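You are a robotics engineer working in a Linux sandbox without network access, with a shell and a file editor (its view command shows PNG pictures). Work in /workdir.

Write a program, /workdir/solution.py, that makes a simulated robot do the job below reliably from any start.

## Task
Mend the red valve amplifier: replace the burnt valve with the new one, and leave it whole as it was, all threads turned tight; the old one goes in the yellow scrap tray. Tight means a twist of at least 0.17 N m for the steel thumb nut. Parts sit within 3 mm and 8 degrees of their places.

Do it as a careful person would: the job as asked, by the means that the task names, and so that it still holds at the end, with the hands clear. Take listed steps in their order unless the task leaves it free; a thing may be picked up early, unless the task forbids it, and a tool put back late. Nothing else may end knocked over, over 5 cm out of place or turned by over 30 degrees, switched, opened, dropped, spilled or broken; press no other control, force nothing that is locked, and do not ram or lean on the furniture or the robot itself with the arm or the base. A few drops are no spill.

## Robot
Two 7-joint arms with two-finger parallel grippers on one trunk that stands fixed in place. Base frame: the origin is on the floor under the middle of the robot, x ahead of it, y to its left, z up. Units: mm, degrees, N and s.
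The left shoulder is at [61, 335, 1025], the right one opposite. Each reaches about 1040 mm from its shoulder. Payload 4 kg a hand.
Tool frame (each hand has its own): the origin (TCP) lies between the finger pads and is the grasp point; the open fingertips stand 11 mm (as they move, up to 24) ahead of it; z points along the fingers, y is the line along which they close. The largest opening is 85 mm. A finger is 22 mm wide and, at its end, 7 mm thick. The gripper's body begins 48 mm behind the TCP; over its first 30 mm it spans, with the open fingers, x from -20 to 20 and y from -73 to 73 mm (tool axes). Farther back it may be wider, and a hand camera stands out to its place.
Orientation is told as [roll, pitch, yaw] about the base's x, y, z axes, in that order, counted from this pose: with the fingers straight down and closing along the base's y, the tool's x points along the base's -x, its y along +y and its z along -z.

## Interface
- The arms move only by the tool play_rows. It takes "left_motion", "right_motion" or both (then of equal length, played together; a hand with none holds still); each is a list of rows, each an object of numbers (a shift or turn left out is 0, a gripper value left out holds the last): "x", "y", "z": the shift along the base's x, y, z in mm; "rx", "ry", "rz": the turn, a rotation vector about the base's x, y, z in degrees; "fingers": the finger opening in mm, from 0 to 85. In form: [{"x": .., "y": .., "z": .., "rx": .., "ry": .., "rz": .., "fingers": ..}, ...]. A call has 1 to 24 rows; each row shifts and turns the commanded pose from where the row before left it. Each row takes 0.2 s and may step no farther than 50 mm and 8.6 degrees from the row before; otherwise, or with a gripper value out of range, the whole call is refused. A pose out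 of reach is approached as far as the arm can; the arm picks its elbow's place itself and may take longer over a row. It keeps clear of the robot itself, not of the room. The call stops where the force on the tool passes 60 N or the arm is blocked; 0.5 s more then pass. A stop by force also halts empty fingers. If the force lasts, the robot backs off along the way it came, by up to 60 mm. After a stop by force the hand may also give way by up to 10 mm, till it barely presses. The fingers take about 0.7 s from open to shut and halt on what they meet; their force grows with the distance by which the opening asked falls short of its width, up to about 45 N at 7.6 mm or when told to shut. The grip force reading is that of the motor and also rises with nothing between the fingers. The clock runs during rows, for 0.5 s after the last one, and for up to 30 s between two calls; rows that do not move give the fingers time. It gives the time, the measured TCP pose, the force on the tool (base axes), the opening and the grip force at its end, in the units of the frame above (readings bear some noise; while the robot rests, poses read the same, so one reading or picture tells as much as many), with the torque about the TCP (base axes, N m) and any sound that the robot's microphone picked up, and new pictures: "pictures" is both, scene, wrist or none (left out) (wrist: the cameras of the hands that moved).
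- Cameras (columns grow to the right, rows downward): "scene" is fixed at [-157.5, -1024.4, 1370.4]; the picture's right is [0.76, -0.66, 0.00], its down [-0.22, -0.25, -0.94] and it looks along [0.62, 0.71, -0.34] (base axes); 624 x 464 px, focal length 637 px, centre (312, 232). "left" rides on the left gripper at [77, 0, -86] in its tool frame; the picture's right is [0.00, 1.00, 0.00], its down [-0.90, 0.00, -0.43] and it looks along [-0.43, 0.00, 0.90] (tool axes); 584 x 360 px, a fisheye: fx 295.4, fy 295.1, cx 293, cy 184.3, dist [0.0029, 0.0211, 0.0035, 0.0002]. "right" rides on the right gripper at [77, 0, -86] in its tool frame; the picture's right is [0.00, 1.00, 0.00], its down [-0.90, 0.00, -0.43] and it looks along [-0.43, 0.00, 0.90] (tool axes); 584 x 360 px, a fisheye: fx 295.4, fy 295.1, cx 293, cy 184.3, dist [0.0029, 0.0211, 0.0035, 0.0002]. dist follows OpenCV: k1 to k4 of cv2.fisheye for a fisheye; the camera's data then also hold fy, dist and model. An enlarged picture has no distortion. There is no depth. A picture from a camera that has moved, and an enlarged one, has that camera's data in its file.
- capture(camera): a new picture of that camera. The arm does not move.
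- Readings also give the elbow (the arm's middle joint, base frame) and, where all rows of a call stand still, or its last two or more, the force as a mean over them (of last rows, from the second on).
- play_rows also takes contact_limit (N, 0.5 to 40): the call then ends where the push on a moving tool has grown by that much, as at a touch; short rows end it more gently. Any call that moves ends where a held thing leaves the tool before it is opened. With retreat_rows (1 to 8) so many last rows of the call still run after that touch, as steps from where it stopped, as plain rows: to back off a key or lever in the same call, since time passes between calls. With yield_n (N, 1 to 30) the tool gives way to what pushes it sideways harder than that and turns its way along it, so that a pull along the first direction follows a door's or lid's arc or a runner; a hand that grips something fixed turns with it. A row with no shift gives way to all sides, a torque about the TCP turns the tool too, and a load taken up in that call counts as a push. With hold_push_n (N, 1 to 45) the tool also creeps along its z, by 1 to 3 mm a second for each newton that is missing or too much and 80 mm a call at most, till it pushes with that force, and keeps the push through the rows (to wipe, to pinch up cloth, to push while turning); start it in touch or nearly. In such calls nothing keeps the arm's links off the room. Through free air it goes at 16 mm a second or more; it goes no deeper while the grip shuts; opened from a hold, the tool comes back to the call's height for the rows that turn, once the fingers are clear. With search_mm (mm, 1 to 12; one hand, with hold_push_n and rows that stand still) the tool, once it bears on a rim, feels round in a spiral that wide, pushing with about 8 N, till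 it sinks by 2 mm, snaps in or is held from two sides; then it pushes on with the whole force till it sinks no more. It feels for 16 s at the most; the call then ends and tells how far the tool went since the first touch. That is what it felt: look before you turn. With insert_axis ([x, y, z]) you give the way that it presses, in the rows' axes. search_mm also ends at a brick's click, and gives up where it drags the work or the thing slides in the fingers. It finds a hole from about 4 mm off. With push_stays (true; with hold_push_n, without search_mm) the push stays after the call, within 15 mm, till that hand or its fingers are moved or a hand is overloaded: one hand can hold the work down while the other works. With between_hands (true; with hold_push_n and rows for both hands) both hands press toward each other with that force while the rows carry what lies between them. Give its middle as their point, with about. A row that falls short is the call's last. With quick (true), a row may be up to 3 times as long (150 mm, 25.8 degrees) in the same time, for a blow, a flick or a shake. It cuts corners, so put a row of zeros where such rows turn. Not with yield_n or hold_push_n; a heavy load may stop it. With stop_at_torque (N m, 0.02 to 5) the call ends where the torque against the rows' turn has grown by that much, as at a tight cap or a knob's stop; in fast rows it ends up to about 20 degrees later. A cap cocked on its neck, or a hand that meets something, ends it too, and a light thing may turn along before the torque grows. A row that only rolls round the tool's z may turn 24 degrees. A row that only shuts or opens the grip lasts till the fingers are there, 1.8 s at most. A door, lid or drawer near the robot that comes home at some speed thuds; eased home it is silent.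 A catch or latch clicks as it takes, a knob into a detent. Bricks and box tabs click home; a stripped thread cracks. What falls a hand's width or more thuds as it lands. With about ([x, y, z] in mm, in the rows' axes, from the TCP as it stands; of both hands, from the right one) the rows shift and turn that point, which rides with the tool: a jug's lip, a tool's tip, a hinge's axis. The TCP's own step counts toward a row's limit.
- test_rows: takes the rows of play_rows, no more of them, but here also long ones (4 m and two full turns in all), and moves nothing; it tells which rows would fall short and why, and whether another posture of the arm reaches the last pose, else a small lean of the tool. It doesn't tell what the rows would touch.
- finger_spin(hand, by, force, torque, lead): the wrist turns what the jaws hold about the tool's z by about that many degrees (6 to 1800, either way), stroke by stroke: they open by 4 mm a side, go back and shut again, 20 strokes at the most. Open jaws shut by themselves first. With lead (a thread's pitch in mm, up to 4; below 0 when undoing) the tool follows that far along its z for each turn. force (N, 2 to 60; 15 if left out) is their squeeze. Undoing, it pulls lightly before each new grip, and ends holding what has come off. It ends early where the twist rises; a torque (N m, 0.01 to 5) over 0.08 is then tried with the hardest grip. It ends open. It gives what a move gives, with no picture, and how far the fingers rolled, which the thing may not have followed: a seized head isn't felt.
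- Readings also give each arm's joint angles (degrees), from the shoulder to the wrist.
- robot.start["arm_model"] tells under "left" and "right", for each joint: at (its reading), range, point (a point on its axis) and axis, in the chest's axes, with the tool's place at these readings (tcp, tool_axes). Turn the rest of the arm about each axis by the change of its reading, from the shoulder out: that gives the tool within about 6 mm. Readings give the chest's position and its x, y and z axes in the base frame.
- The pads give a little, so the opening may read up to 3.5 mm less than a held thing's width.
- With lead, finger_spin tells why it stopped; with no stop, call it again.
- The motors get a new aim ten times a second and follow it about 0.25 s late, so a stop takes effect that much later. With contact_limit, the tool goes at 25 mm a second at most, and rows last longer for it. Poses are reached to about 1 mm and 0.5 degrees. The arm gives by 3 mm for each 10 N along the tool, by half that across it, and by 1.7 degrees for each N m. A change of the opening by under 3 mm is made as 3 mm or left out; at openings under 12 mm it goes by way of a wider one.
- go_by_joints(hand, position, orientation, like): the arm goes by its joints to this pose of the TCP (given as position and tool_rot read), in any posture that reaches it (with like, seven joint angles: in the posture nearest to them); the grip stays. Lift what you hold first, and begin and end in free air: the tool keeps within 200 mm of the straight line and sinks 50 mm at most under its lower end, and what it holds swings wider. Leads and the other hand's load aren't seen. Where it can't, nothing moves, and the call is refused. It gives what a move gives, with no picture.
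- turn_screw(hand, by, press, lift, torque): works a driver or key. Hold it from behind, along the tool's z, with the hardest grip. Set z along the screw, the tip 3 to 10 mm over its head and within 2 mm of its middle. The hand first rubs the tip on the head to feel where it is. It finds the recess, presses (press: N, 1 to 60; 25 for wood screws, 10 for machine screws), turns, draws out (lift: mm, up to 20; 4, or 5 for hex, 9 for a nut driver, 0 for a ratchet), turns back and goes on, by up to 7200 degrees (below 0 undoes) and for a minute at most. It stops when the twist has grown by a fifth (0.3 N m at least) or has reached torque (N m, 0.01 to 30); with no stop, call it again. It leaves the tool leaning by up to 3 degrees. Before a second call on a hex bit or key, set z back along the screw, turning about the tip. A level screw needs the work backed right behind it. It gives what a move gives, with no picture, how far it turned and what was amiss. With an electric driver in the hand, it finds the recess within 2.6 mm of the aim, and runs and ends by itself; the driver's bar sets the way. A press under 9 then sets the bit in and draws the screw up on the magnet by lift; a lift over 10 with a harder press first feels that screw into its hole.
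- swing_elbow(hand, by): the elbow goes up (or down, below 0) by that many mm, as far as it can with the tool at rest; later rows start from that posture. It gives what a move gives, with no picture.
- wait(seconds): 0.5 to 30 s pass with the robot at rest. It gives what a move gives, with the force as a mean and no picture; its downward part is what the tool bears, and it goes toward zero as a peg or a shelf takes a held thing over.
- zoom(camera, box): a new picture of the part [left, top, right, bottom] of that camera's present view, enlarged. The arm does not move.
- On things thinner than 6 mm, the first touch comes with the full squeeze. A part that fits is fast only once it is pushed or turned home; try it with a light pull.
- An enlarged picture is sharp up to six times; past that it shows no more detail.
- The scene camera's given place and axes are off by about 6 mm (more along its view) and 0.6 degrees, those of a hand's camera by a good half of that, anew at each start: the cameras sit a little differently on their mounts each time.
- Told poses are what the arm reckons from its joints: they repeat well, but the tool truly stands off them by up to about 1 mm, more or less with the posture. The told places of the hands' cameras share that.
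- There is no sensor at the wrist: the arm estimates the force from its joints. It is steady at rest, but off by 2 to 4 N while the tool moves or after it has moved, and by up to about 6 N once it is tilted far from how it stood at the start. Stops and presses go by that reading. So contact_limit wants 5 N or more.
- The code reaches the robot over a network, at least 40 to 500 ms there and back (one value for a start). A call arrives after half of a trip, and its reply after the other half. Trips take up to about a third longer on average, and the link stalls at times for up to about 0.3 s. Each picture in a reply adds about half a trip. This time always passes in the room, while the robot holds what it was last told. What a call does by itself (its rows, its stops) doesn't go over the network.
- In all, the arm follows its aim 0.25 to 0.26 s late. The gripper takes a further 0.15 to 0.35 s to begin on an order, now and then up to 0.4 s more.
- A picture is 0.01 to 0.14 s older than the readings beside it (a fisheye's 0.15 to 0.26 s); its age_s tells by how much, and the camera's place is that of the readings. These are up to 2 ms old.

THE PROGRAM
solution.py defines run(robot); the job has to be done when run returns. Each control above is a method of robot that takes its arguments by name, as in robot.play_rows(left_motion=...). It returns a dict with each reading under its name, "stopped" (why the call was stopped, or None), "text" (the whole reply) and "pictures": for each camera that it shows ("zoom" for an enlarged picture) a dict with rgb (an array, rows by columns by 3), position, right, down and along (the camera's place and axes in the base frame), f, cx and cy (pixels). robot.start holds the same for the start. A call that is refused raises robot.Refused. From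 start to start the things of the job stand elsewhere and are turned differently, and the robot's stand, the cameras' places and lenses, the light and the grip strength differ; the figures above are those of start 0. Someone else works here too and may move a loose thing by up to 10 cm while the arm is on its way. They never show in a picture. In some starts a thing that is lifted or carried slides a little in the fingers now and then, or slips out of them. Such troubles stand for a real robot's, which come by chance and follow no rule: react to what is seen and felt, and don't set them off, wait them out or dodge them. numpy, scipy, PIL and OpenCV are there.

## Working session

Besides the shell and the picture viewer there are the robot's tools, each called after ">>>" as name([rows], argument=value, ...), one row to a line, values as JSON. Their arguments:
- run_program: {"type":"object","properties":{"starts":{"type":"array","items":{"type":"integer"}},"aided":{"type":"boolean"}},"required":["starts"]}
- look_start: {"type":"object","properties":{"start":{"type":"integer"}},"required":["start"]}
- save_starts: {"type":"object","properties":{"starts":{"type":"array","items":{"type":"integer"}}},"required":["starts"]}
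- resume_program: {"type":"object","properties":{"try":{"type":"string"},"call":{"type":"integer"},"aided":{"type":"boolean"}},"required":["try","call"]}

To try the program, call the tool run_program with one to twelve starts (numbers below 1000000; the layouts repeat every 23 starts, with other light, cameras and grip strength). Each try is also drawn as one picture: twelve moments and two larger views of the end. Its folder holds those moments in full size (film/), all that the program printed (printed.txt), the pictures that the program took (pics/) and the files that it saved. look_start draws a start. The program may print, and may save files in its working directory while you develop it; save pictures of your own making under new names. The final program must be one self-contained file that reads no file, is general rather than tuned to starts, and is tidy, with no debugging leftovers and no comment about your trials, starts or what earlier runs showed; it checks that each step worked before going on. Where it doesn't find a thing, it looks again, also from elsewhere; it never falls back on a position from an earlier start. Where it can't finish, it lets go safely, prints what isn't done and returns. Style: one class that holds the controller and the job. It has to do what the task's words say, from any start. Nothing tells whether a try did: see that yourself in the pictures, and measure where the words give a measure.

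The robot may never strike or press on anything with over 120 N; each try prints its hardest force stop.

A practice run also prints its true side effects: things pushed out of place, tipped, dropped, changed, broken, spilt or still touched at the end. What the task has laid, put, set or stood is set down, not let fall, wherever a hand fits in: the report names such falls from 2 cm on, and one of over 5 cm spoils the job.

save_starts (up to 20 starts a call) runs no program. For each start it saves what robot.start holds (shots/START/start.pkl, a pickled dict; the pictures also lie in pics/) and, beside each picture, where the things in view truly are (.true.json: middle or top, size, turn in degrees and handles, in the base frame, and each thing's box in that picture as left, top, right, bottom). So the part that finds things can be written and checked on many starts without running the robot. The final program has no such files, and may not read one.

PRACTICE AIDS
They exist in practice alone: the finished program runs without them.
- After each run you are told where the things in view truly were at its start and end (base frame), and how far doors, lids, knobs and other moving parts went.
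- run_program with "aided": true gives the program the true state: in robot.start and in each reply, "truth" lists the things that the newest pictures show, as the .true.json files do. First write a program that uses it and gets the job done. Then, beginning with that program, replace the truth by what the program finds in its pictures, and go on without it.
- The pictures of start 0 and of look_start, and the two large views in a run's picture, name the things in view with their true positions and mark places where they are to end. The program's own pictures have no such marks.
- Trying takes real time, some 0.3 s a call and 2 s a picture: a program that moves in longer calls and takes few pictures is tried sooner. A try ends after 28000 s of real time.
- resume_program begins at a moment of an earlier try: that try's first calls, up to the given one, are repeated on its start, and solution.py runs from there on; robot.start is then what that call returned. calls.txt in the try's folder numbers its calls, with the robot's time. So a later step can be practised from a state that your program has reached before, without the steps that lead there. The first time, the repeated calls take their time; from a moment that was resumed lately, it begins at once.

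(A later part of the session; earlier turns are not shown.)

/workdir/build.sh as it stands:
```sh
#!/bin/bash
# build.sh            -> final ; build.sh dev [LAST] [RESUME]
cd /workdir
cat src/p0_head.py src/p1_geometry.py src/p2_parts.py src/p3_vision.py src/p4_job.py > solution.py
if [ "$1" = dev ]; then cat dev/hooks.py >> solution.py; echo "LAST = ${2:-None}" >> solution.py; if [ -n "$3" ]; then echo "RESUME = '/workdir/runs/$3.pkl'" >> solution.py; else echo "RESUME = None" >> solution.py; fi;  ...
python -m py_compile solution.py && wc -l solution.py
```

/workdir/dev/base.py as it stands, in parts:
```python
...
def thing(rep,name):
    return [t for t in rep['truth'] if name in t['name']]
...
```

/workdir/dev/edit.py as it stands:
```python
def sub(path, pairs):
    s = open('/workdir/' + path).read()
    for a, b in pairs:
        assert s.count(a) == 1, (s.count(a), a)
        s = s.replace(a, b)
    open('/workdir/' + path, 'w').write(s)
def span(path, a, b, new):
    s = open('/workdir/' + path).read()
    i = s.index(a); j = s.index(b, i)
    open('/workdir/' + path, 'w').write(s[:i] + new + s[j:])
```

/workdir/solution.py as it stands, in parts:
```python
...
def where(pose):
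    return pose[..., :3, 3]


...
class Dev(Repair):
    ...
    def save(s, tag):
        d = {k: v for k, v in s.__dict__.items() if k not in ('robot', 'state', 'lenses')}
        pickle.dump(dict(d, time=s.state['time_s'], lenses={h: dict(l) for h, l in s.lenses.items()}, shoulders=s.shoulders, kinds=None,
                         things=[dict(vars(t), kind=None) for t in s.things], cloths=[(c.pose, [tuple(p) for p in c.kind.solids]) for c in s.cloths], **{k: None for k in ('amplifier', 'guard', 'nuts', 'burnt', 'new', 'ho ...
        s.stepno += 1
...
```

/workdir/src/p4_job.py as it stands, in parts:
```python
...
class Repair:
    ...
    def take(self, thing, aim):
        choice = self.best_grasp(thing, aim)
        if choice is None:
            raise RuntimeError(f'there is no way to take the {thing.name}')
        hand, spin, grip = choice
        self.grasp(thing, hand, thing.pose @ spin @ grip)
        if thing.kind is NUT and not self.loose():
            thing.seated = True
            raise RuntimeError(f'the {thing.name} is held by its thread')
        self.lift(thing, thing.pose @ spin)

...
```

```bash
cd /workdir && awk '/DROP/,/== remove_nut \[.left/' runs/046_start10/log.txt | grep -v "nuts true" | cut -c1-200 | head -90; grep "tighten\|  tight" runs/046_start*/log.txt runs/045_start4/log.txt | cut -c1-170
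```

```text
  DROP right thumb nut remove_nut 103 26 90
   nut [-126.7    0.4   11.5] 0
   nut [103.8  26.3   8.5] 0
!! the right thumb nut slipped out of the fingers
  spot right thumb nut r25 right views [26, 27] True [0.89, 0.54, 0.41, 0.37] at [ 466.8 -452.8  803.2] err [ 0.8  0.2 -0.8] yaw -107.3/-95.0 tilt 0.6/0 cpu 3.0
!! there is no way to take the right thumb nut
  spot right thumb nut r25 right views [28, 29] True [0.86, 0.82, 0.65, 0.43] at [ 466.7 -452.8  803.3] err [ 0.7  0.2 -0.7] yaw -106.8/-95.0 tilt 0.6/0 cpu 3.1
!! there is no way to take the right thumb nut
  spot right thumb nut r25 right views [30, 31] True [0.84, 0.66, 0.65, 0.45] at [ 466.6 -452.9  803.4] err [ 0.6  0.1 -0.6] yaw -107.2/-95.0 tilt 0.6/0 cpu 3.0
!! there is no way to take the right thumb nut
  spot right thumb nut r25 right views [32, 33] True [0.84, 0.81, 0.61, 0.46] at [ 466.9 -453.1  803.4] err [ 0.9 -0.1 -0.6] yaw -107.3/-95.0 tilt 0.6/0 cpu 3.4
!! there is no way to take the right thumb nut
    jump [-120.   44. -104.  114.   21.   54.   11.] [-123.   17.  -78.  113.  -21.   56.   57.]
  spot right thumb nut r25 right views [34, 35] False [0.59, 0.58, 0.58, 0.55] at [ 466.9 -453.1  803.4] err [ 0.9 -0.1 -0.6] yaw -107.3/-95.0 tilt 0.6/0 cpu 10.5
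  spot right thumb nut r130 right views [36, 37] True [0.73, 0.51, 0.45, 0.3] at [ 466.3 -452.9  803.4] err [ 0.3  0.1 -0.6] yaw -106.4/-95.0 tilt 0.6/0 cpu 1.9
    jump [-164.  -28.  -84.  111.  -56.   90.   91.] [-112.   17.  -78.  111.  -14.   54.   43.]
  spot right thumb nut r25 right views [38, 39] False [0.64, 0.57, 0.56, 0.55] at [ 466.3 -452.9  803.4] err [ 0.3  0.1 -0.6] yaw -106.4/-95.0 tilt 0.6/0 cpu 10.1
  spot right thumb nut r130 right views [40, 41] True [0.84, 0.84, 0.53, 0.36] at [ 466.8 -452.8  802.2] err [ 0.8  0.2 -1.8] yaw -107.9/-95.0 tilt 0.9/0 cpu 1.5
  spot right thumb nut r25 right views [42, 43] True [0.87, 0.87, 0.56, 0.44] at [ 466.8 -453.1  804.5] err [ 0.8 -0.1  0.5] yaw -107.4/-95.0 tilt 0.7/0 cpu 2.9
  grasp right thumb nut right lean 30 camera top h 14 tool lean 29 cpu 0.4
  check right thumb nut view 44 [0.88] at [ 466.8 -453.1  804.5] err [ 0.8 -0.1  0.5] yaw -107.4/-95.0 tilt 0.7/0
!! the right thumb nut is held by its thread
  spot amplifier r25 right views [45, 46] True [0.6, 0.6, 0.23, 0.22] at [ 549.9 -391.4  798.6] err [-0.1  0.6 -0.4] yaw -142.4/-143.0 tilt 0.0/0 cpu 4.9
  check amplifier view 47 [0.73] at [ 549.9 -391.4  798.6] err [-0.1  0.6 -0.4] yaw -142.4/-143.0 tilt 0.0/0
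    stop in row 10 (right hand): touch [ 432.6 -445.8  834.1] [-1.6, -1.4, -0.4] 546.2
!! the fingers missed the right thumb nut
  spot right thumb nut r25 right views [48, 49] False [0.45, 0.42, 0.39, 0.38] at [ 432.4 -445.3  806.6] err [-36.6   5.7   1.6] yaw -142.4/-94.0 tilt 0.0/14 cpu 11.7
  spot right thumb nut r130 right views [50, 51] True [0.6, 0.6, 0.49, 0.48] at [ 467.4 -450.6  803.6] err [-1.6  0.4 -1.4] yaw -179.6/-94.0 tilt 0.0/14 cpu 12.6
  spot right thumb nut r25 right views [52, 53] True [0.7, 0.54, 0.48, 0.47] at [ 467.6 -451.4  803.6] err [-1.4 -0.4 -1.4] yaw -179.8/-94.0 tilt 0.0/14 cpu 2.6
!! there is no way to take the right thumb nut
  spot right thumb nut r25 right views [54, 55] False [0.5, 0.44, 0.43, 0.43] at [ 467.6 -451.4  803.6] err [-1.4 -0.4 -1.4] yaw -179.8/-94.0 tilt 0.0/14 cpu 7.5
  spot right thumb nut r130 right views [56, 57] True [0.54, 0.5, 0.49, 0.47] at [ 491.3 -338.9  807.6] err [ 22.3 112.1   2.6] yaw -51.2/-94.0 tilt 90.0/14 cpu 9.7
  spot right thumb nut r25 right views [58, 59] False [0.53, 0.52, 0.52, 0.5] at [ 491.3 -338.9  807.6] err [ 22.3 112.1   2.6] yaw -51.2/-94.0 tilt 90.0/14 cpu 7.8
  spot right thumb nut r130 right views [60, 61] False [0.43, 0.38, 0.37, 0.35] at [ 467.6 -451.4  803.6] err [-1.4 -0.4 -1.4] yaw -179.8/-94.0 tilt 0.0/14 cpu 8.6
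    jump [118.  -2. 128. 118.  43.  49. -53.] [ 93. -14.  90. 118.  56.  62. -68.]
  spot right thumb nut r130 right views [62, 63] False [0.34, 0.32, 0.29, 0.28] at [ 467.6 -451.4  803.6] err [-1.4 -0.4 -1.4] yaw -179.8/-94.0 tilt 0.0/14 cpu 5.6
  spot right thumb nut r130 right views [64, 65] False [0.35, 0.35, 0.35, 0.34] at [ 467.6 -451.4  803.6] err [-1.4 -0.4 -1.4] yaw -179.8/-94.0 tilt 0.0/14 cpu 4.1
  spot right thumb nut r130 right views [66, 67] False [0.53, 0.48, 0.48, 0.4] at [ 467.6 -451.4  803.6] err [-1.4 -0.4 -1.4] yaw -179.8/-94.0 tilt 0.0/14 cpu 6.7
  spot right thumb nut r130 right views [68, 69] False [0.49, 0.47, 0.37, 0.36] at [ 467.6 -451.4  803.6] err [-1.4 -0.4 -1.4] yaw -179.8/-94.0 tilt 0.0/14 cpu 9.2
  spot right thumb nut r130 right views [70, 71] False [0.25, 0.24, 0.24, 0.24] at [ 467.6 -451.4  803.6] err [-1.4 -0.4 -1.4] yaw -179.8/-94.0 tilt 0.0/14 cpu 3.5
    jump [146. -42. 120.  82.  76.  87. -76.] [-17.  34. -30.  80.  59.  74. -70.]
  spot right thumb nut r130 right views [72, 73] False [0.5, 0.49, 0.49, 0.49] at [ 467.6 -451.4  803.6] err [-1.4 -0.4 -1.4] yaw -179.8/-94.0 tilt 0.0/14 cpu 6.5
  spot right thumb nut r130 right views [74, 75] True [0.56, 0.56, 0.56, 0.55] at [ 749.1 -202.4  759.7] err [116.1  89.6 -47.3] yaw 28.0/-143.0 tilt 50.0/0 cpu 14.9
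  spot right thumb nut r25 right views [76, 77] False [0.57, 0.51, 0.5, 0.49] at [ 749.1 -202.4  759.7] err [116.1  89.6 -47.3] yaw 28.0/-143.0 tilt 50.0/0 cpu 9.7
  spot right thumb nut r130 right views [78, 79] False [0.29, 0.24, 0.23, 0.23] at [ 467.6 -451.4  803.6] err [-1.4 -0.4 -1.4] yaw -179.8/-94.0 tilt 0.0/14 cpu 4.4
  spot right thumb nut r130 right views [80, 81] False [0.38, 0.37, 0.36, 0.35] at [ 467.6 -451.4  803.6] err [-1.4 -0.4 -1.4] yaw -179.8/-94.0 tilt 0.0/14 cpu 10.3
    jump [-160.   32.  -90.  111.   16.   41.    1.] [-156.   17.  -69.  111.  -17.   42.   33.]
  spot right thumb nut r130 right views [82, 83] False [0.3, 0.27, 0.26, 0.26] at [ 467.6 -451.4  803.6] err [-1.4 -0.4 -1.4] yaw -179.8/-94.0 tilt 0.0/14 cpu 4.3
  spot right thumb nut r130 right views [84, 85] False [0.25, 0.23, 0.22, 0.2] at [ 467.6 -451.4  803.6] err [-1.4 -0.4 -1.4] yaw -179.8/-94.0 tilt 0.0/14 cpu 3.9
  spot right thumb nut r130 right views [86, 87] False [0.29, 0.28, 0.25, 0.24] at [ 467.6 -451.4  803.6] err [-1.4 -0.4 -1.4] yaw -179.8/-94.0 tilt 0.0/14 cpu 5.7
  spot right thumb nut r130 right views [88, 89] False [0.26, 0.26, 0.25, 0.23] at [ 467.6 -451.4  803.6] err [-1.4 -0.4 -1.4] yaw -179.8/-94.0 tilt 0.0/14 cpu 4.1
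  spot right thumb nut r130 right views [90, 91] False [0.48, 0.44, 0.43, 0.42] at [ 467.6 -451.4  803.6] err [-1.4 -0.4 -1.4] yaw -179.8/-94.0 tilt 0.0/14 cpu 8.3
  spot right thumb nut r130 right views [92, 93] True [0.52, 0.52, 0.52, 0.43] at [ 780.9 -172.   761.7] err [147.9 120.  -45.3] yaw 23.9/-143.0 tilt 90.0/0 cpu 6.3
  spot right thumb nut r25 right views [94, 95] False [0.5, 0.45, 0.44, 0.43] at [ 780.9 -172.   761.7] err [147.9 120.  -45.3] yaw 23.9/-143.0 tilt 90.0/0 cpu 9.1
  spot right thumb nut r130 right views [96, 97] False [0.3, 0.28, 0.28, 0.28] at [ 467.6 -451.4  803.6] err [-1.4 -0.4 -1.4] yaw -179.8/-94.0 tilt 0.0/14 cpu 5.0
  spot right thumb nut r130 right views [98, 99] False [0.26, 0.25, 0.24, 0.23] at [ 467.6 -451.4  803.6] err [-1.4 -0.4 -1.4] yaw -179.8/-94.0 tilt 0.0/14 cpu 4.8
!! the right thumb nut is nowhere to be seen
  spot right thumb nut r25 right views [100, 101] True [0.77, 0.64, 0.56, 0.48] at [ 467.5 -451.5  803.6] err [-1.5 -0.5 -1.4] yaw -178.0/-94.0 tilt 0.0/14 cpu 3.3
!! there is no way to take the right thumb nut
== withdraw [] t 1025.0 cpu 257 wall 875
== remove_nut ['left thumb nut'] t 1031.9 cpu 257 wall 882
runs/046_start10/log.txt:  tighten S22 S22 z 829.2
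runs/046_start10/log.txt:  tight at [ 432.7 -445.7  806.2] err [ 0.7 -0.7 -0.8] yaw -142.5/161.0 tilt 0.0/0
runs/046_start10/log.txt:  tighten S1 S1 z 829.4
runs/046_start10/log.txt:  tight at [ 633.3 -291.4  806.3] err [ 1.3  0.6 -0.7] yaw -142.6/-175.0 tilt 0.0/0
runs/046_start11/log.txt:  tighten S17 S17 z 830.0
runs/046_start11/log.txt:  tight at [551.7 -91.6 807.2] err [ 0.7 -1.6  0.2] yaw -105.6/-112.0 tilt 0.0/0
runs/046_start11/log.txt:  tighten S1 S40 z 829.5
runs/046_start11/log.txt:  tight at [619.6 152.2 807. ] err [0.6 0.2 0. ] yaw -105.4/140.0 tilt 0.0/0
runs/046_start12/log.txt:  tighten S1 S0 z 828.9
runs/046_start12/log.txt:  tight at [ 634.2 -133.9  806.5] err [ 1.2  1.1 -0.5] yaw -86.0/-118.0 tilt 0.0/0
runs/046_start12/log.txt:  tighten S1 S1 z 830.0
runs/046_start12/log.txt:  tight at [615.1 117.4 806.5] err [ 0.1  0.4 -0.5] yaw -85.9/-72.0 tilt 0.0/0
runs/046_start7/log.txt:  tighten S11 S11 z 830.0
runs/046_start7/log.txt:  tight at [632.1 -84.2 806.7] err [ 0.1 -0.2 -0.3] yaw -74.8/-75.0 tilt 0.0/0
runs/046_start7/log.txt:  tighten S11 S2 z 830.7
runs/046_start7/log.txt:  tight at [566.3 159.5 806.5] err [ 0.3  0.5 -0.5] yaw -74.7/13.0 tilt 0.0/0
runs/046_start8/log.txt:  tighten S0 S1 z 830.3
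runs/046_start8/log.txt:  tight at [ 630.5 -183.5  806.3] err [ 1.5 -1.5 -0.7] yaw -95.6/-81.0 tilt 0.0/0
runs/046_start8/log.txt:  tighten S0 -60 S1 S2 z 829.3
runs/046_start8/log.txt:  tight at [653.7  68.4 806.5] err [-0.3  0.4 -0.5] yaw -95.4/-127.0 tilt 0.0/0
runs/046_start9/log.txt:  tighten S2 S2 z 830.6
runs/046_start9/log.txt:  tight at [621.1 -85.4 806.9] err [ 0.1  0.6 -0.1] yaw -77.3/111.0 tilt 0.0/0
runs/046_start9/log.txt:  tighten S2 S2 z 830.0
runs/046_start9/log.txt:  tight at [564.4 159.7 806.8] err [-0.6 -0.3 -0.2] yaw -77.2/-114.0 tilt 0.0/0
runs/045_start4/log.txt:  tighten S1 S0 z 828.8
runs/045_start4/log.txt:  tight at [682.9 -73.7 806.7] err [-0.1 -1.7 -0.3] yaw -75.4/-107.0 tilt 0.0/0
runs/045_start4/log.txt:  tighten S0 S0 z 829.4
runs/045_start4/log.txt:  tight at [683.6 -72.7 806.5] err [ 0.6 -0.7 -0.5] yaw -75.5/73.0 tilt 0.0/0
runs/045_start4/log.txt:  tighten S1 -60 S1 S1 z 829.3
runs/045_start4/log.txt:  tight at [618.9 171.5 806.4] err [ 0.9  0.5 -0.6] yaw -75.4/164.0 tilt 0.0/0
```

```bash
cd /workdir && python - <<'EOF'
exec(open('dev/edit.py').read())
sub('src/p4_job.py', [("""            thing.seated = True
            raise RuntimeError(f'the {thing.name} is held by its thread')""",
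"""            thing.seated = norm(where(thing.pose) - where(self.amplifier.pose @ thing.seat)) < 20
            raise RuntimeError(f'the {thing.name} is held fast')""")])
EOF
mv dev/extra.py dev/extra_tight.py.off && ./build.sh && cp solution.py dev/final_047.py; python -m pyflakes solution.py 2>&1 | head; grep -n "open(\|pickle\|truth\|LAST\|RESUME\|TODO" solution.py; grep -n "#" solution.py; awk '{ if (length($0) > 125) print FILENAME": "FNR": "length($0) }' solution.py; diff dev/final_043.py solution.py
```

```text
1417 solution.py
python3.13: No module named pyflakes
28:# ---------------------------------------------------------------- geometry
29:# A pose is a 4 x 4 matrix; the helpers also take stacks of poses.
137:# ---------------------------------------------------------------- the parts
138:# A solid stands upright in its thing's frame. It has a middle, half widths, and a rounding of its
139:# corners and of its top; it shows the edges of its top, foot and sides that 'tfs' names.
141:# A kind of thing has stances in which it may be found on a level surface, each with the height at
142:# which its outline then lies, rests in which it may be put down, grips (tool poses in its frame),
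143:# and spins that leave it the same.
145:# An aim names the poses to which a thing may go, the hands and grips that may take it there, and each goal's worth.
216:# ---------------------------------------------------------------- shapes
308:# ---------------------------------------------------------------- pictures
554:    # ------------------------------------------------------------ reach and room
618:    # ------------------------------------------------------------ moving
732:    # ------------------------------------------------------------ looking
917:    # ------------------------------------------------------------ getting to know the table
1024:    # ------------------------------------------------------------ taking and putting
1172:    # ------------------------------------------------------------ the thumb nuts
1273:    # ------------------------------------------------------------ the valves and the guard
1355:    # ------------------------------------------------------------ the job
1047,1048c1047,1048
<             thing.seated = True
<             raise RuntimeError(f'the {thing.name} is held by its thread')
---
>             thing.seated = norm(where(thing.pose) - where(self.amplifier.pose @ thing.seat)) < 20
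>             raise RuntimeError(f'the {thing.name} is held fast')
1384,1391c1384,1393
<         return [('look over the table', self.survey),
<                 *((f'take off the {nut.name}', self.remove_nut, nut) for nut in self.nuts),
<                 ('take off the guard', self.park, self.guard),
<                 ('lay the burnt valve in the tray', self.scrap_valve),
<                 ('fit the new valve', self.fit_valve),
<                 ('stand the new valve upright', self.straighten_valve),
<                 ('put the guard back', self.fit_guard),
<                 *((f'screw the {nut.name} tight', self.fit_nut, nut) for nut in self.nuts)]
---
>         """The steps that mend the amplifier, going by how things stand."""
>         opening = [*((f'take off the {nut.name}', self.remove_nut, nut) for nut in self.nuts if nut.seated),
>                    ('take off the guard', self.park, self.guard),
>                    *((f'pick up the {nut.name}', self.park, nut) for nut in self.nuts if not nut.seated)]
>         mending = [('lay the burnt valve in the tray', self.scrap_valve),
>                    ('fit the new valve', self.fit_valve),
>                    ('stand the new valve upright', self.straighten_valve)]
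>         closing = [('put the guard back', self.fit_guard),
>                    *((f'screw the {nut.name} tight', self.fit_nut, nut) for nut in self.nuts)]
>         return opening + ([] if self.new.seated else mending) + closing
1393c1395
<     def finish(self):
---
>     def withdraw(self):
1399,1400c1401,1402
<     def run(self):
<         steps = self.steps()
---
>     def work(self, steps):
>         """Do steps in their order till one fails, and get clear; gives the names of those not done."""
1403,1404c1405,1413
<         self.persist(self.finish)
<         print('Not done: ' + '; '.join(step[0] for step in steps) if steps else 'The amplifier is mended.')
---
>         self.persist(self.withdraw)
>         return [step[0] for step in steps]
> 
>     def run(self):
>         """Do the job; where a nut may have fallen close by the guard, the guard comes off to get at it."""
>         undone = self.work([('look over the table', self.survey)] + self.steps())
>         if undone and self.guard.seated and not all(nut.seated for nut in self.nuts):
>             undone = self.work(self.steps())
>         print('Not done: ' + '; '.join(undone) if undone else 'The amplifier is mended.')
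```

>>> run_program(starts=[253,254,255,256,257,258,259,260,261,262,263,271])

```text
start 253: the program ran to its end; ended at 1395 s after 590 calls; force stops 0; side effects: none; picture: runs/047_start253/film.png
truly, at the start (base frame, mm): red valve amplifier middle [650.0, -24.0, 799.0], turned -92.0 degrees; black valve guard middle [620.0, -23.0, 840.0], turned -92.0 degrees; small valve middle [622.0, 37.0, 828.0], turned -92.0 degrees; small valve middle [621.0, -3.0, 828.0], turned -92.0 degrees; new valve middle [769.0, -408.0, 766.0], turned -32.0 degrees; steel thumb nut middle [625.0, 103.0, 807.0], turned -92.0 degrees; steel thumb nut middle [616.0, -149.0, 807.0], turned -92.0 degrees; burnt valve middle [619.0, -69.0, 837.0], turned -92.0 degrees; yellow scrap tray top [930.0, 194.0, 754.0], turned -111.0 degrees
truly, at the end (base frame, mm): red valve amplifier middle [650.0, -24.0, 799.0], turned -92.0 degrees; black valve guard middle [621.0, -22.0, 840.0], turned -92.0 degrees; small valve middle [622.0, 37.0, 828.0], turned -92.0 degrees; small valve middle [621.0, -3.0, 828.0], turned -92.0 degrees; new valve middle [619.0, -69.0, 837.0], turned 121.0 degrees; steel thumb nut middle [625.0, 103.0, 807.0], turned -123.0 degrees; steel thumb nut middle [616.0, -149.0, 807.0], turned -124.0 degrees; burnt valve middle [929.0, 197.0, 770.0], turned 111.0 degrees; yellow scrap tray top [930.0, 194.0, 754.0], turned -111.0 degrees; wooden valve holder middle [699.0, -344.0, 762.0], turned -97.0 degrees; blue cloth middle [718.0, 260.0, 771.0], its own corners [[605.0, 240.0, 751.0], [709.0, 260.0, 751.0], [843.0, 333.0, 752.0], [680.0, 218.0, 754.0]], 18% lying open
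The amplifier is mended.

start 254: the program ran to its end; ended at 1567 s after 633 calls; force stops 0; side effects: none; picture: runs/047_start254/film.png
truly, at the start (base frame, mm): red valve amplifier middle [690.0, 45.0, 799.0], turned -89.0 degrees; black valve guard middle [661.0, 44.0, 840.0], turned -89.0 degrees; small valve middle [660.0, 104.0, 828.0], turned -89.0 degrees; small valve middle [661.0, 64.0, 828.0], turned -89.0 degrees; new valve middle [675.0, -198.0, 766.0], turned -11.0 degrees; steel thumb nut middle [659.0, 170.0, 807.0], turned -89.0 degrees; steel thumb nut middle [663.0, -82.0, 807.0], turned -89.0 degrees; burnt valve middle [662.0, -2.0, 837.0], turned -89.0 degrees; yellow scrap tray top [940.0, 254.0, 754.0], turned -100.0 degrees; wooden valve holder middle [653.0, -244.0, 762.0], turned -109.0 degrees
truly, at the end (base frame, mm): red valve amplifier middle [691.0, 45.0, 799.0], turned -89.0 degrees; black valve guard middle [661.0, 43.0, 840.0], turned -88.0 degrees; small valve middle [660.0, 104.0, 828.0], turned -89.0 degrees; small valve middle [661.0, 64.0, 828.0], turned -89.0 degrees; new valve middle [662.0, -2.0, 837.0], turned -104.0 degrees; steel thumb nut middle [658.0, 170.0, 807.0], turned -107.0 degrees; steel thumb nut middle [664.0, -82.0, 807.0], turned -135.0 degrees; burnt valve middle [939.0, 250.0, 770.0], turned 56.0 degrees; yellow scrap tray top [940.0, 254.0, 754.0], turned -100.0 degrees; blue cloth middle [718.0, 360.0, 771.0], its own corners [[605.0, 340.0, 751.0], [709.0, 360.0, 751.0], [843.0, 433.0, 752.0], [680.0, 318.0, 754.0]], 18% lying open; wooden valve holder middle [638.0, -270.0, 762.0], turned -109.0 degrees
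The amplifier is mended.

start 255: the program ran to its end; ended at 1456 s after 588 calls; force stops 0; side effects: none; picture: runs/047_start255/film.png
truly, at the start (base frame, mm): red valve amplifier middle [654.0, 31.0, 799.0], turned -87.0 degrees; black valve guard middle [625.0, 30.0, 840.0], turned -87.0 degrees; small valve middle [622.0, 90.0, 828.0], turned -87.0 degrees; small valve middle [624.0, 50.0, 828.0], turned -87.0 degrees; new valve middle [730.0, -263.0, 766.0], turned -10.0 degrees; steel thumb nut middle [619.0, 156.0, 807.0], turned -87.0 degrees; steel thumb nut middle [631.0, -96.0, 807.0], turned -87.0 degrees; burnt valve middle [627.0, -16.0, 837.0], turned -87.0 degrees; yellow scrap tray top [851.0, 248.0, 754.0], turned -91.0 degrees; wooden valve holder middle [646.0, -280.0, 762.0], turned -110.0 degrees
truly, at the end (base frame, mm): red valve amplifier middle [654.0, 31.0, 799.0], turned -87.0 degrees; black valve guard middle [625.0, 30.0, 840.0], turned -88.0 degrees; new valve middle [627.0, -16.0, 837.0], turned 40.0 degrees; steel thumb nut middle [619.0, 156.0, 807.0], turned -116.0 degrees; steel thumb nut middle [630.0, -96.0, 807.0], turned -82.0 degrees; burnt valve middle [854.0, 250.0, 769.0], turned 83.0 degrees; yellow scrap tray top [851.0, 248.0, 754.0], turned -91.0 degrees; blue cloth middle [668.0, 360.0, 771.0], its own corners [[555.0, 340.0, 751.0], [659.0, 360.0, 751.0], [793.0, 433.0, 752.0], [630.0, 318.0, 754.0]], 18% lying open; wooden valve holder middle [646.0, -280.0, 762.0], turned -110.0 degrees
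The amplifier is mended.

start 256: the program ran to its end; ended at 1414 s after 597 calls; force stops 0; side effects: none; picture: runs/047_start256/film.png
truly, at the start (base frame, mm): red valve amplifier middle [627.0, 31.0, 799.0], turned -105.0 degrees; black valve guard middle [599.0, 38.0, 840.0], turned -105.0 degrees; small valve middle [614.0, 96.0, 828.0], turned -105.0 degrees; small valve middle [604.0, 58.0, 828.0], turned -105.0 degrees; new valve middle [713.0, -328.0, 766.0], turned -173.0 degrees; steel thumb nut middle [631.0, 160.0, 807.0], turned -105.0 degrees; steel thumb nut middle [566.0, -83.0, 807.0], turned -105.0 degrees; burnt valve middle [587.0, -6.0, 837.0], turned -105.0 degrees; yellow scrap tray top [871.0, 199.0, 754.0], turned -85.0 degrees; wooden valve holder middle [622.0, -283.0, 762.0], turned -85.0 degrees; blue cloth middle [668.0, 310.0, 771.0], its own corners [[555.0, 290.0, 751.0], [659.0, 310.0, 751.0], [793.0, 383.0, 752.0], [630.0, 268.0, 754.0]], 18% lying open
truly, at the end (base frame, mm): red valve amplifier middle [627.0, 31.0, 799.0], turned -105.0 degrees; black valve guard middle [599.0, 39.0, 840.0], turned -105.0 degrees; small valve middle [614.0, 96.0, 828.0], turned -105.0 degrees; small valve middle [604.0, 58.0, 828.0], turned -105.0 degrees; new valve middle [587.0, -6.0, 837.0], turned -11.0 degrees; steel thumb nut middle [631.0, 160.0, 807.0], turned -137.0 degrees; steel thumb nut middle [566.0, -83.0, 807.0], turned -139.0 degrees; burnt valve middle [870.0, 196.0, 770.0], turned 48.0 degrees; yellow scrap tray top [871.0, 199.0, 754.0], turned -85.0 degrees; blue cloth middle [668.0, 310.0, 771.0], its own corners [[555.0, 290.0, 751.0], [659.0, 310.0, 751.0], [793.0, 383.0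, 752.0], [630.0, 268.0, 754.0]], 18% lying open; wooden valve holder middle [622.0, -283.0, 762.0], turned -85.0 degrees
The amplifier is mended.

start 257: the program ran to its end; ended at 1446 s after 648 calls; force stops 0; side effects: none; picture: runs/047_start257/film.png
truly, at the start (base frame, mm): red valve amplifier middle [679.0, 57.0, 799.0], turned -75.0 degrees; black valve guard middle [651.0, 50.0, 840.0], turned -75.0 degrees; small valve middle [636.0, 108.0, 828.0], turned -75.0 degrees; small valve middle [646.0, 69.0, 828.0], turned -75.0 degrees; new valve middle [675.0, -319.0, 766.0], turned 62.0 degrees; steel thumb nut middle [619.0, 171.0, 807.0], turned -75.0 degrees; steel thumb nut middle [683.0, -72.0, 807.0], turned -75.0 degrees; burnt valve middle [663.0, 5.0, 837.0], turned -75.0 degrees; yellow scrap tray top [923.0, 189.0, 754.0], turned -88.0 degrees
truly, at the end (base frame, mm): red valve amplifier middle [679.0, 57.0, 799.0], turned -75.0 degrees; black valve guard middle [651.0, 51.0, 840.0], turned -75.0 degrees; small valve middle [646.0, 69.0, 828.0], turned -75.0 degrees; new valve middle [663.0, 5.0, 837.0], turned -91.0 degrees; steel thumb nut middle [619.0, 171.0, 807.0], turned -110.0 degrees; steel thumb nut middle [683.0, -72.0, 807.0], turned 27.0 degrees; burnt valve middle [924.0, 191.0, 770.0], turned 82.0 degrees; yellow scrap tray top [923.0, 189.0, 754.0], turned -88.0 degrees; blue cloth middle [718.0, 310.0, 771.0], its own corners [[605.0, 290.0, 751.0], [709.0, 310.0, 751.0], [843.0, 383.0, 752.0], [680.0, 268.0, 754.0]], 18% lying open; wooden valve holder middle [754.0, -345.0, 762.0], turned -104.0 degrees
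the right thumb nut seems to have been moved
The amplifier is mended.

start 258: the program ran to its end; ended at 1375 s after 587 calls; force stops 0; side effects: none; picture: runs/047_start258/film.png
truly, at the start (base frame, mm): red valve amplifier middle [682.0, 28.0, 799.0], turned -88.0 degrees; black valve guard middle [653.0, 27.0, 840.0], turned -88.0 degrees; small valve middle [650.0, 86.0, 828.0], turned -88.0 degrees; small valve middle [652.0, 47.0, 828.0], turned -88.0 degrees; new valve middle [672.0, -320.0, 766.0], turned -154.0 degrees; steel thumb nut middle [648.0, 152.0, 807.0], turned -88.0 degrees; steel thumb nut middle [658.0, -99.0, 807.0], turned -88.0 degrees; burnt valve middle [655.0, -19.0, 837.0], turned -88.0 degrees; yellow scrap tray top [929.0, 211.0, 754.0], turned -102.0 degrees
truly, at the end (base frame, mm): red valve amplifier middle [682.0, 28.0, 799.0], turned -88.0 degrees; black valve guard middle [653.0, 26.0, 840.0], turned -87.0 degrees; new valve middle [655.0, -20.0, 837.0], turned 29.0 degrees; steel thumb nut middle [648.0, 152.0, 807.0], turned -121.0 degrees; steel thumb nut middle [658.0, -99.0, 807.0], turned -120.0 degrees; burnt valve middle [931.0, 206.0, 770.0], turned 79.0 degrees; yellow scrap tray top [929.0, 211.0, 754.0], turned -102.0 degrees; blue cloth middle [718.0, 310.0, 771.0], its own corners [[605.0, 290.0, 751.0], [709.0, 310.0, 751.0], [843.0, 383.0, 752.0], [680.0, 268.0, 754.0]], 18% lying open; wooden valve holder middle [745.0, -295.0, 762.0], turned -62.0 degrees
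The amplifier is mended.

start 259: the program ran to its end; ended at 1575 s after 660 calls; force stops 0; side effects: none; picture: runs/047_start259/film.png
truly, at the start (base frame, mm): red valve amplifier middle [605.0, 7.0, 799.0], turned -79.0 degrees; black valve guard middle [576.0, 2.0, 840.0], turned -79.0 degrees; small valve middle [565.0, 61.0, 828.0], turned -79.0 degrees; small valve middle [572.0, 21.0, 828.0], turned -79.0 degrees; new valve middle [697.0, -208.0, 766.0], turned -92.0 degrees; steel thumb nut middle [552.0, 125.0, 807.0], turned -79.0 degrees; steel thumb nut middle [601.0, -122.0, 807.0], turned -79.0 degrees; burnt valve middle [585.0, -43.0, 837.0], turned -79.0 degrees; yellow scrap tray top [893.0, 279.0, 754.0], turned -98.0 degrees; blue cloth middle [668.0, 360.0, 771.0], its own corners [[555.0, 340.0, 751.0], [659.0, 360.0, 751.0], [793.0, 433.0, 752.0], [630.0, 318.0, 754.0]], 18% lying open
truly, at the end (base frame, mm): red valve amplifier middle [605.0, 7.0, 799.0], turned -79.0 degrees; black valve guard middle [577.0, 1.0, 840.0], turned -79.0 degrees; small valve middle [565.0, 61.0, 828.0], turned -79.0 degrees; small valve middle [573.0, 21.0, 828.0], turned -79.0 degrees; new valve middle [585.0, -43.0, 837.0], turned 175.0 degrees; steel thumb nut middle [552.0, 125.0, 807.0], turned -109.0 degrees; steel thumb nut middle [601.0, -122.0, 807.0], turned -109.0 degrees; burnt valve middle [893.0, 277.0, 770.0], turned 58.0 degrees; yellow scrap tray top [893.0, 279.0, 754.0], turned -98.0 degrees; blue cloth middle [668.0, 360.0, 771.0], its own corners [[555.0, 340.0, 751.0], [659.0, 360.0, 751.0], [793.0, 433.0, 752.0], [630.0, 318.0, 754.0]], 18% lying open; wooden valve holder middle [620.0,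 -249.0, 762.0], turned -90.0 degrees
The amplifier is mended.

start 260: the program ran to its end; ended at 1432 s after 620 calls; force stops 0; side effects: none; picture: runs/047_start260/film.png
truly, at the start (base frame, mm): red valve amplifier middle [627.0, 45.0, 799.0], turned -75.0 degrees; black valve guard middle [599.0, 37.0, 840.0], turned -75.0 degrees; small valve middle [583.0, 95.0, 828.0], turned -75.0 degrees; small valve middle [593.0, 57.0, 828.0], turned -75.0 degrees; new valve middle [549.0, -308.0, 766.0], turned 8.0 degrees; steel thumb nut middle [566.0, 159.0, 807.0], turned -75.0 degrees; steel thumb nut middle [632.0, -84.0, 807.0], turned -75.0 degrees; burnt valve middle [611.0, -7.0, 837.0], turned -75.0 degrees; yellow scrap tray top [871.0, 203.0, 754.0], turned -72.0 degrees; blue cloth middle [668.0, 310.0, 771.0], its own corners [[555.0, 290.0, 751.0], [659.0, 310.0, 751.0], [793.0, 383.0, 752.0], [630.0, 268.0, 754.0]], 18% lying open
truly, at the end (base frame, mm): red valve amplifier middle [627.0, 45.0, 799.0], turned -75.0 degrees; black valve guard middle [599.0, 37.0, 840.0], turned -75.0 degrees; small valve middle [583.0, 95.0, 828.0], turned -75.0 degrees; small valve middle [593.0, 57.0, 828.0], turned -75.0 degrees; new valve middle [611.0, -7.0, 837.0], turned 20.0 degrees; steel thumb nut middle [565.0, 159.0, 807.0], turned -110.0 degrees; steel thumb nut middle [632.0, -84.0, 807.0], turned -113.0 degrees; burnt valve middle [870.0, 201.0, 770.0], turned 48.0 degrees; yellow scrap tray top [871.0, 203.0, 754.0], turned -72.0 degrees; blue cloth middle [668.0, 310.0, 771.0], its own corners [[555.0, 290.0, 751.0], [659.0, 310.0, 751.0], [793.0, 383.0, 752.0], [630.0, 268.0, 754.0]], 18% lying open;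 wooden valve holder middle [662.0, -257.0, 762.0], turned -101.0 degrees
the new valve slipped out of the fingers
The amplifier is mended.

start 261: the program ran to its end; ended at 1313 s after 568 calls; force stops 0; side effects: none; picture: runs/047_start261/film.png
truly, at the start (base frame, mm): red valve amplifier middle [671.0, -60.0, 799.0], turned -96.0 degrees; black valve guard middle [642.0, -57.0, 840.0], turned -96.0 degrees; small valve middle [647.0, 3.0, 828.0], turned -96.0 degrees; small valve middle [644.0, -37.0, 828.0], turned -96.0 degrees; new valve middle [753.0, -305.0, 765.0], turned 87.0 degrees; steel thumb nut middle [654.0, 68.0, 807.0], turned -96.0 degrees; steel thumb nut middle [629.0, -182.0, 807.0], turned -96.0 degrees; burnt valve middle [637.0, -103.0, 837.0], turned -96.0 degrees; yellow scrap tray top [883.0, 174.0, 754.0], turned -106.0 degrees; wooden valve holder middle [661.0, -302.0, 762.0], turned -89.0 degrees; blue cloth middle [668.0, 310.0, 771.0], its own corners [[555.0, 290.0, 751.0], [659.0, 310.0, 751.0], [793.0, 383.0, 752.0], [630.0, 268.0, 754.0]], 18% lying open
truly, at the end (base frame, mm): red valve amplifier middle [671.0, -60.0, 799.0], turned -96.0 degrees; black valve guard middle [642.0, -57.0, 840.0], turned -96.0 degrees; small valve middle [647.0, 3.0, 828.0], turned -96.0 degrees; small valve middle [644.0, -37.0, 828.0], turned -96.0 degrees; new valve middle [637.0, -103.0, 837.0], turned 145.0 degrees; steel thumb nut middle [654.0, 68.0, 807.0], turned -129.0 degrees; steel thumb nut middle [629.0, -182.0, 807.0], turned -129.0 degrees; burnt valve middle [882.0, 171.0, 770.0], turned 57.0 degrees; yellow scrap tray top [883.0, 174.0, 754.0], turned -106.0 degrees; blue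 cloth middle [668.0, 310.0, 771.0], its own corners [[555.0, 290.0, 751.0], [659.0, 310.0, 751.0], [793.0, 383.0, 752.0], [630.0, 268.0, 754.0]], 18% lying open; wooden valve holder middle [661.0, -302.0, 762.0], turned -89.0 degrees
The amplifier is mended.

start 262: the program ran to its end; ended at 1587 s after 612 calls; force stops 0; side effects: none; picture: runs/047_start262/film.png
truly, at the start (base frame, mm): red valve amplifier middle [622.0, 44.0, 799.0], turned -77.0 degrees; black valve guard middle [593.0, 37.0, 840.0], turned -77.0 degrees; small valve middle [579.0, 96.0, 828.0], turned -77.0 degrees; small valve middle [588.0, 57.0, 828.0], turned -77.0 degrees; new valve middle [573.0, -220.0, 766.0], turned 66.0 degrees; steel thumb nut middle [565.0, 160.0, 807.0], turned -77.0 degrees; steel thumb nut middle [621.0, -86.0, 807.0], turned -77.0 degrees; burnt valve middle [603.0, -8.0, 837.0], turned -77.0 degrees; yellow scrap tray top [860.0, 292.0, 754.0], turned -91.0 degrees; blue cloth middle [668.0, 360.0, 771.0], its own corners [[555.0, 340.0, 751.0], [659.0, 360.0, 751.0], [793.0, 433.0, 752.0], [630.0, 318.0, 754.0]], 18% lying open; wooden valve holder middle [624.0, -243.0, 762.0], turned -129.0 degrees
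truly, at the end (base frame, mm): red valve amplifier middle [621.0, 44.0, 799.0], turned -77.0 degrees; black valve guard middle [594.0, 37.0, 840.0], turned -77.0 degrees; small valve middle [579.0, 96.0, 828.0], turned -77.0 degrees; small valve middle [588.0, 57.0, 828.0], turned -77.0 degrees; new valve middle [603.0, -8.0, 837.0], turned -77.0 degrees; steel thumb nut middle [565.0, 160.0, 807.0], turned -71.0 degrees; steel thumb nut middle [621.0, -86.0, 807.0], turned -88.0 degrees; yellow scrap tray top [860.0, 292.0, 754.0], turned -91.0 degrees; blue cloth middle [668.0, 360.0, 771.0], its own corners [[555.0, 340.0, 751.0], [659.0, 360.0, 751.0], [793.0, 433.0, 752.0], [630.0, 318.0, 754.0]], 18% lying open; wooden valve holder middle [650.0, -258.0, 762.0], turned -130.0 degrees
The amplifier is mended.

start 263: the program ran to its end; ended at 1443 s after 580 calls; force stops 0; side effects: none; picture: runs/047_start263/film.png
truly, at the start (base frame, mm): red valve amplifier middle [551.0, -392.0, 799.0], turned -143.0 degrees; black valve guard middle [533.0, -369.0, 840.0], turned -143.0 degrees; small valve middle [580.0, -332.0, 828.0], turned -143.0 degrees; small valve middle [548.0, -357.0, 828.0], turned -143.0 degrees; new valve middle [374.0, -622.0, 765.0], turned -25.0 degrees; steel thumb nut middle [633.0, -292.0, 807.0], turned -143.0 degrees; steel thumb nut middle [433.0, -445.0, 807.0], turned -143.0 degrees; burnt valve middle [496.0, -397.0, 837.0], turned -143.0 degrees; yellow scrap tray top [900.0, -427.0, 754.0], turned -146.0 degrees; wooden valve holder middle [324.0, -609.0, 762.0], turned -117.0 degrees
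truly, at the end (base frame, mm): red valve amplifier middle [550.0, -392.0, 799.0], turned -143.0 degrees; black valve guard middle [532.0, -369.0, 840.0], turned -143.0 degrees; small valve middle [580.0, -332.0, 828.0], turned -143.0 degrees; small valve middle [548.0, -356.0, 828.0], turned -143.0 degrees; new valve middle [496.0, -397.0, 837.0], turned 97.0 degrees; steel thumb nut middle [632.0, -292.0, 807.0], turned -177.0 degrees; steel thumb nut middle [432.0, -445.0, 807.0], turned -177.0 degrees; burnt valve middle [904.0, -421.0, 769.0], turned -127.0 degrees; yellow scrap tray top [900.0, -427.0, 754.0], turned -146.0 degrees; wooden valve holder middle [295.0, -609.0, 762.0], turned -117.0 degrees; blue cloth middle [798.0, -217.0, 771.0], its own corners [[704.0, -151.0, 751.0], [791.0, -211.0, 751.0], [938.0, -255.0, 752.0], [741.0, -220.0, 754.0]], 18% lying open; yellow scrap tray middle [900.0, -427.0, 765.0], turned -146.0 degrees
The amplifier is mended.

start 271: the program ran to its end; ended at 1469 s after 602 calls; force stops 0; side effects: none; picture: runs/047_start271/film.png
truly, at the start (base frame, mm): red valve amplifier middle [482.0, -395.0, 799.0], turned -145.0 degrees; black valve guard middle [465.0, -371.0, 840.0], turned -145.0 degrees; small valve middle [514.0, -337.0, 828.0], turned -145.0 degrees; small valve middle [481.0, -360.0, 828.0], turned -145.0 degrees; new valve middle [302.0, -655.0, 766.0], turned 140.0 degrees; steel thumb nut middle [568.0, -299.0, 807.0], turned -145.0 degrees; steel thumb nut middle [361.0, -443.0, 807.0], turned -145.0 degrees; burnt valve middle [427.0, -398.0, 837.0], turned -145.0 degrees; yellow scrap tray top [780.0, -400.0, 754.0], turned -136.0 degrees; wooden valve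 holder middle [351.0, -586.0, 762.0], turned -165.0 degrees
truly, at the end (base frame, mm): red valve amplifier middle [482.0, -395.0, 799.0], turned -145.0 degrees; black valve guard middle [466.0, -372.0, 840.0], turned -145.0 degrees; small valve middle [514.0, -337.0, 828.0], turned -145.0 degrees; small valve middle [481.0, -360.0, 828.0], turned -145.0 degrees; new valve middle [427.0, -398.0, 837.0], turned 125.0 degrees; steel thumb nut middle [568.0, -299.0, 807.0], turned -177.0 degrees; steel thumb nut middle [361.0, -444.0, 807.0], turned -87.0 degrees; burnt valve middle [777.0, -401.0, 770.0], turned -168.0 degrees; yellow scrap tray top [780.0, -400.0, 754.0], turned -136.0 degrees; wooden valve holder middle [351.0, -586.0, 762.0], turned -165.0 degrees; yellow scrap tray middle [780.0, -400.0, 765.0], turned -136.0 degrees; blue cloth middle [762.0, -182.0, 771.0], its own corners [[669.0, -116.0, 751.0], [756.0, -176.0, 751.0], [902.0, -219.0, 752.0], [706.0, -185.0, 754.0]], 18% lying open
The amplifier is mended.
```

View /workdir/runs/047_start262/film.png

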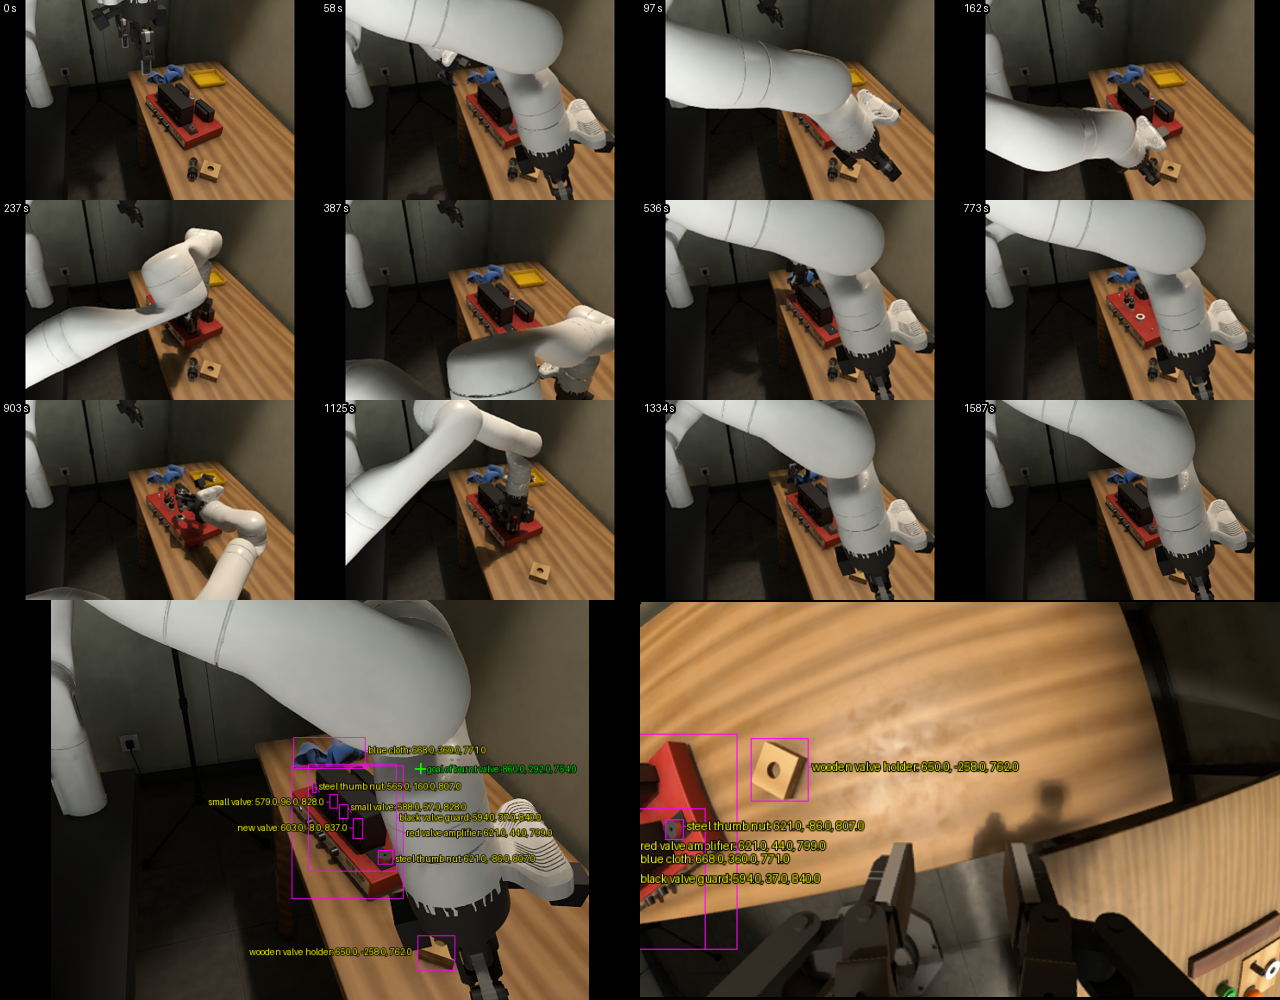

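View /workdir/runs/047_start260/film.png

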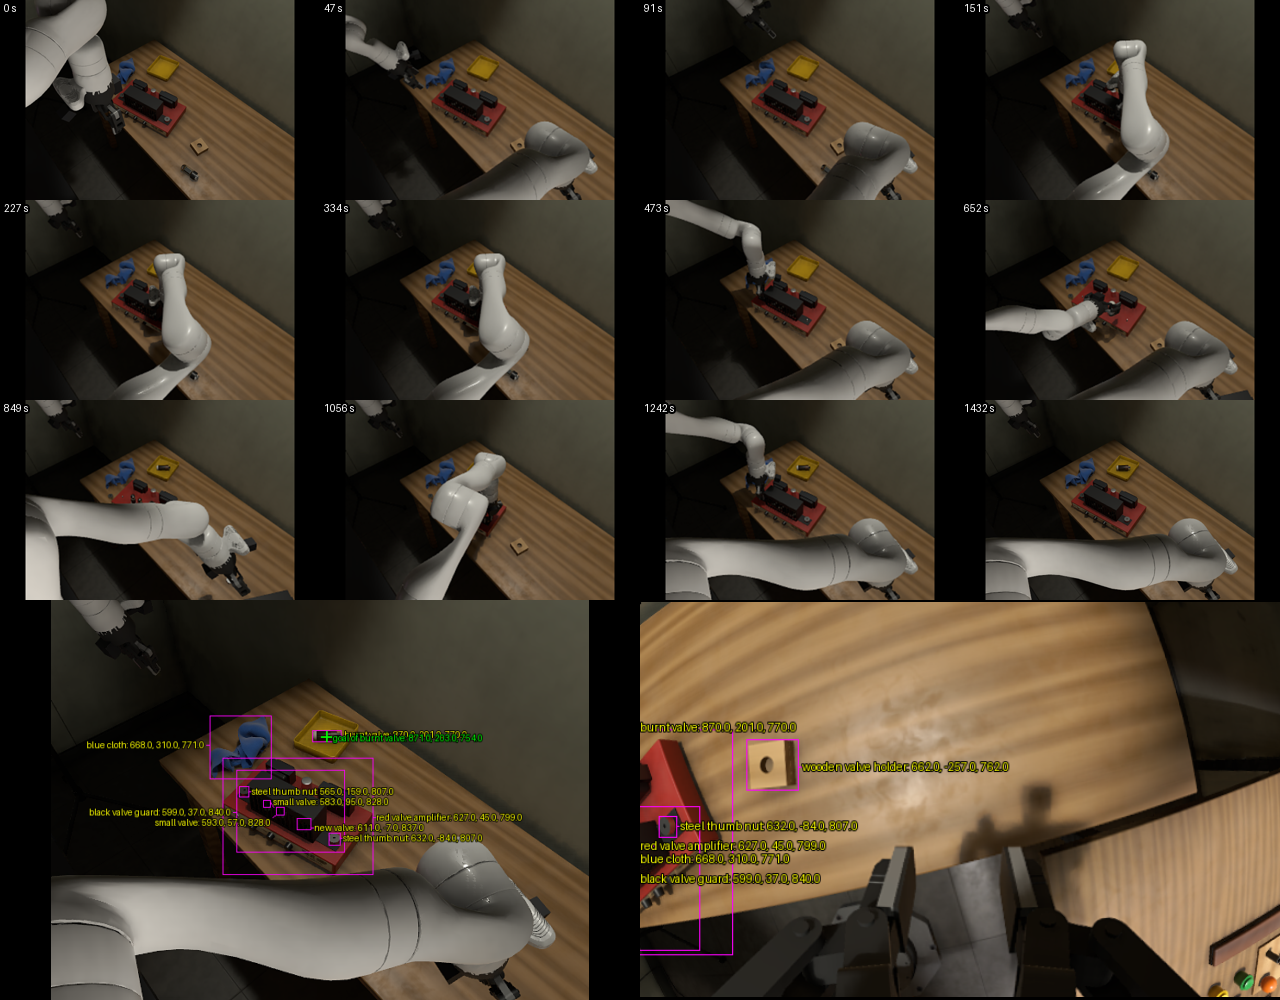

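```bash
cd /workdir && python - <<'EOF'
from PIL import Image
import glob
ims=[]
for n in ('08_903s','09_1125s'):
    im=Image.open(f'runs/047_start262/film/{n}.png'); w,h=im.size
    ims.append(im.crop((int(w*.52),int(h*.26),int(w*.84),int(h*.52))).resize((600,364),Image.LANCZOS))
out=Image.new('RGB',(1200,364))
for k,i in enumerate(ims): out.paste(i,(600*k,0))
out.save('/tmp/m.png')
EOF
cmp solution.py runs/047_start262/solution.py && echo same
```

```text
same
```

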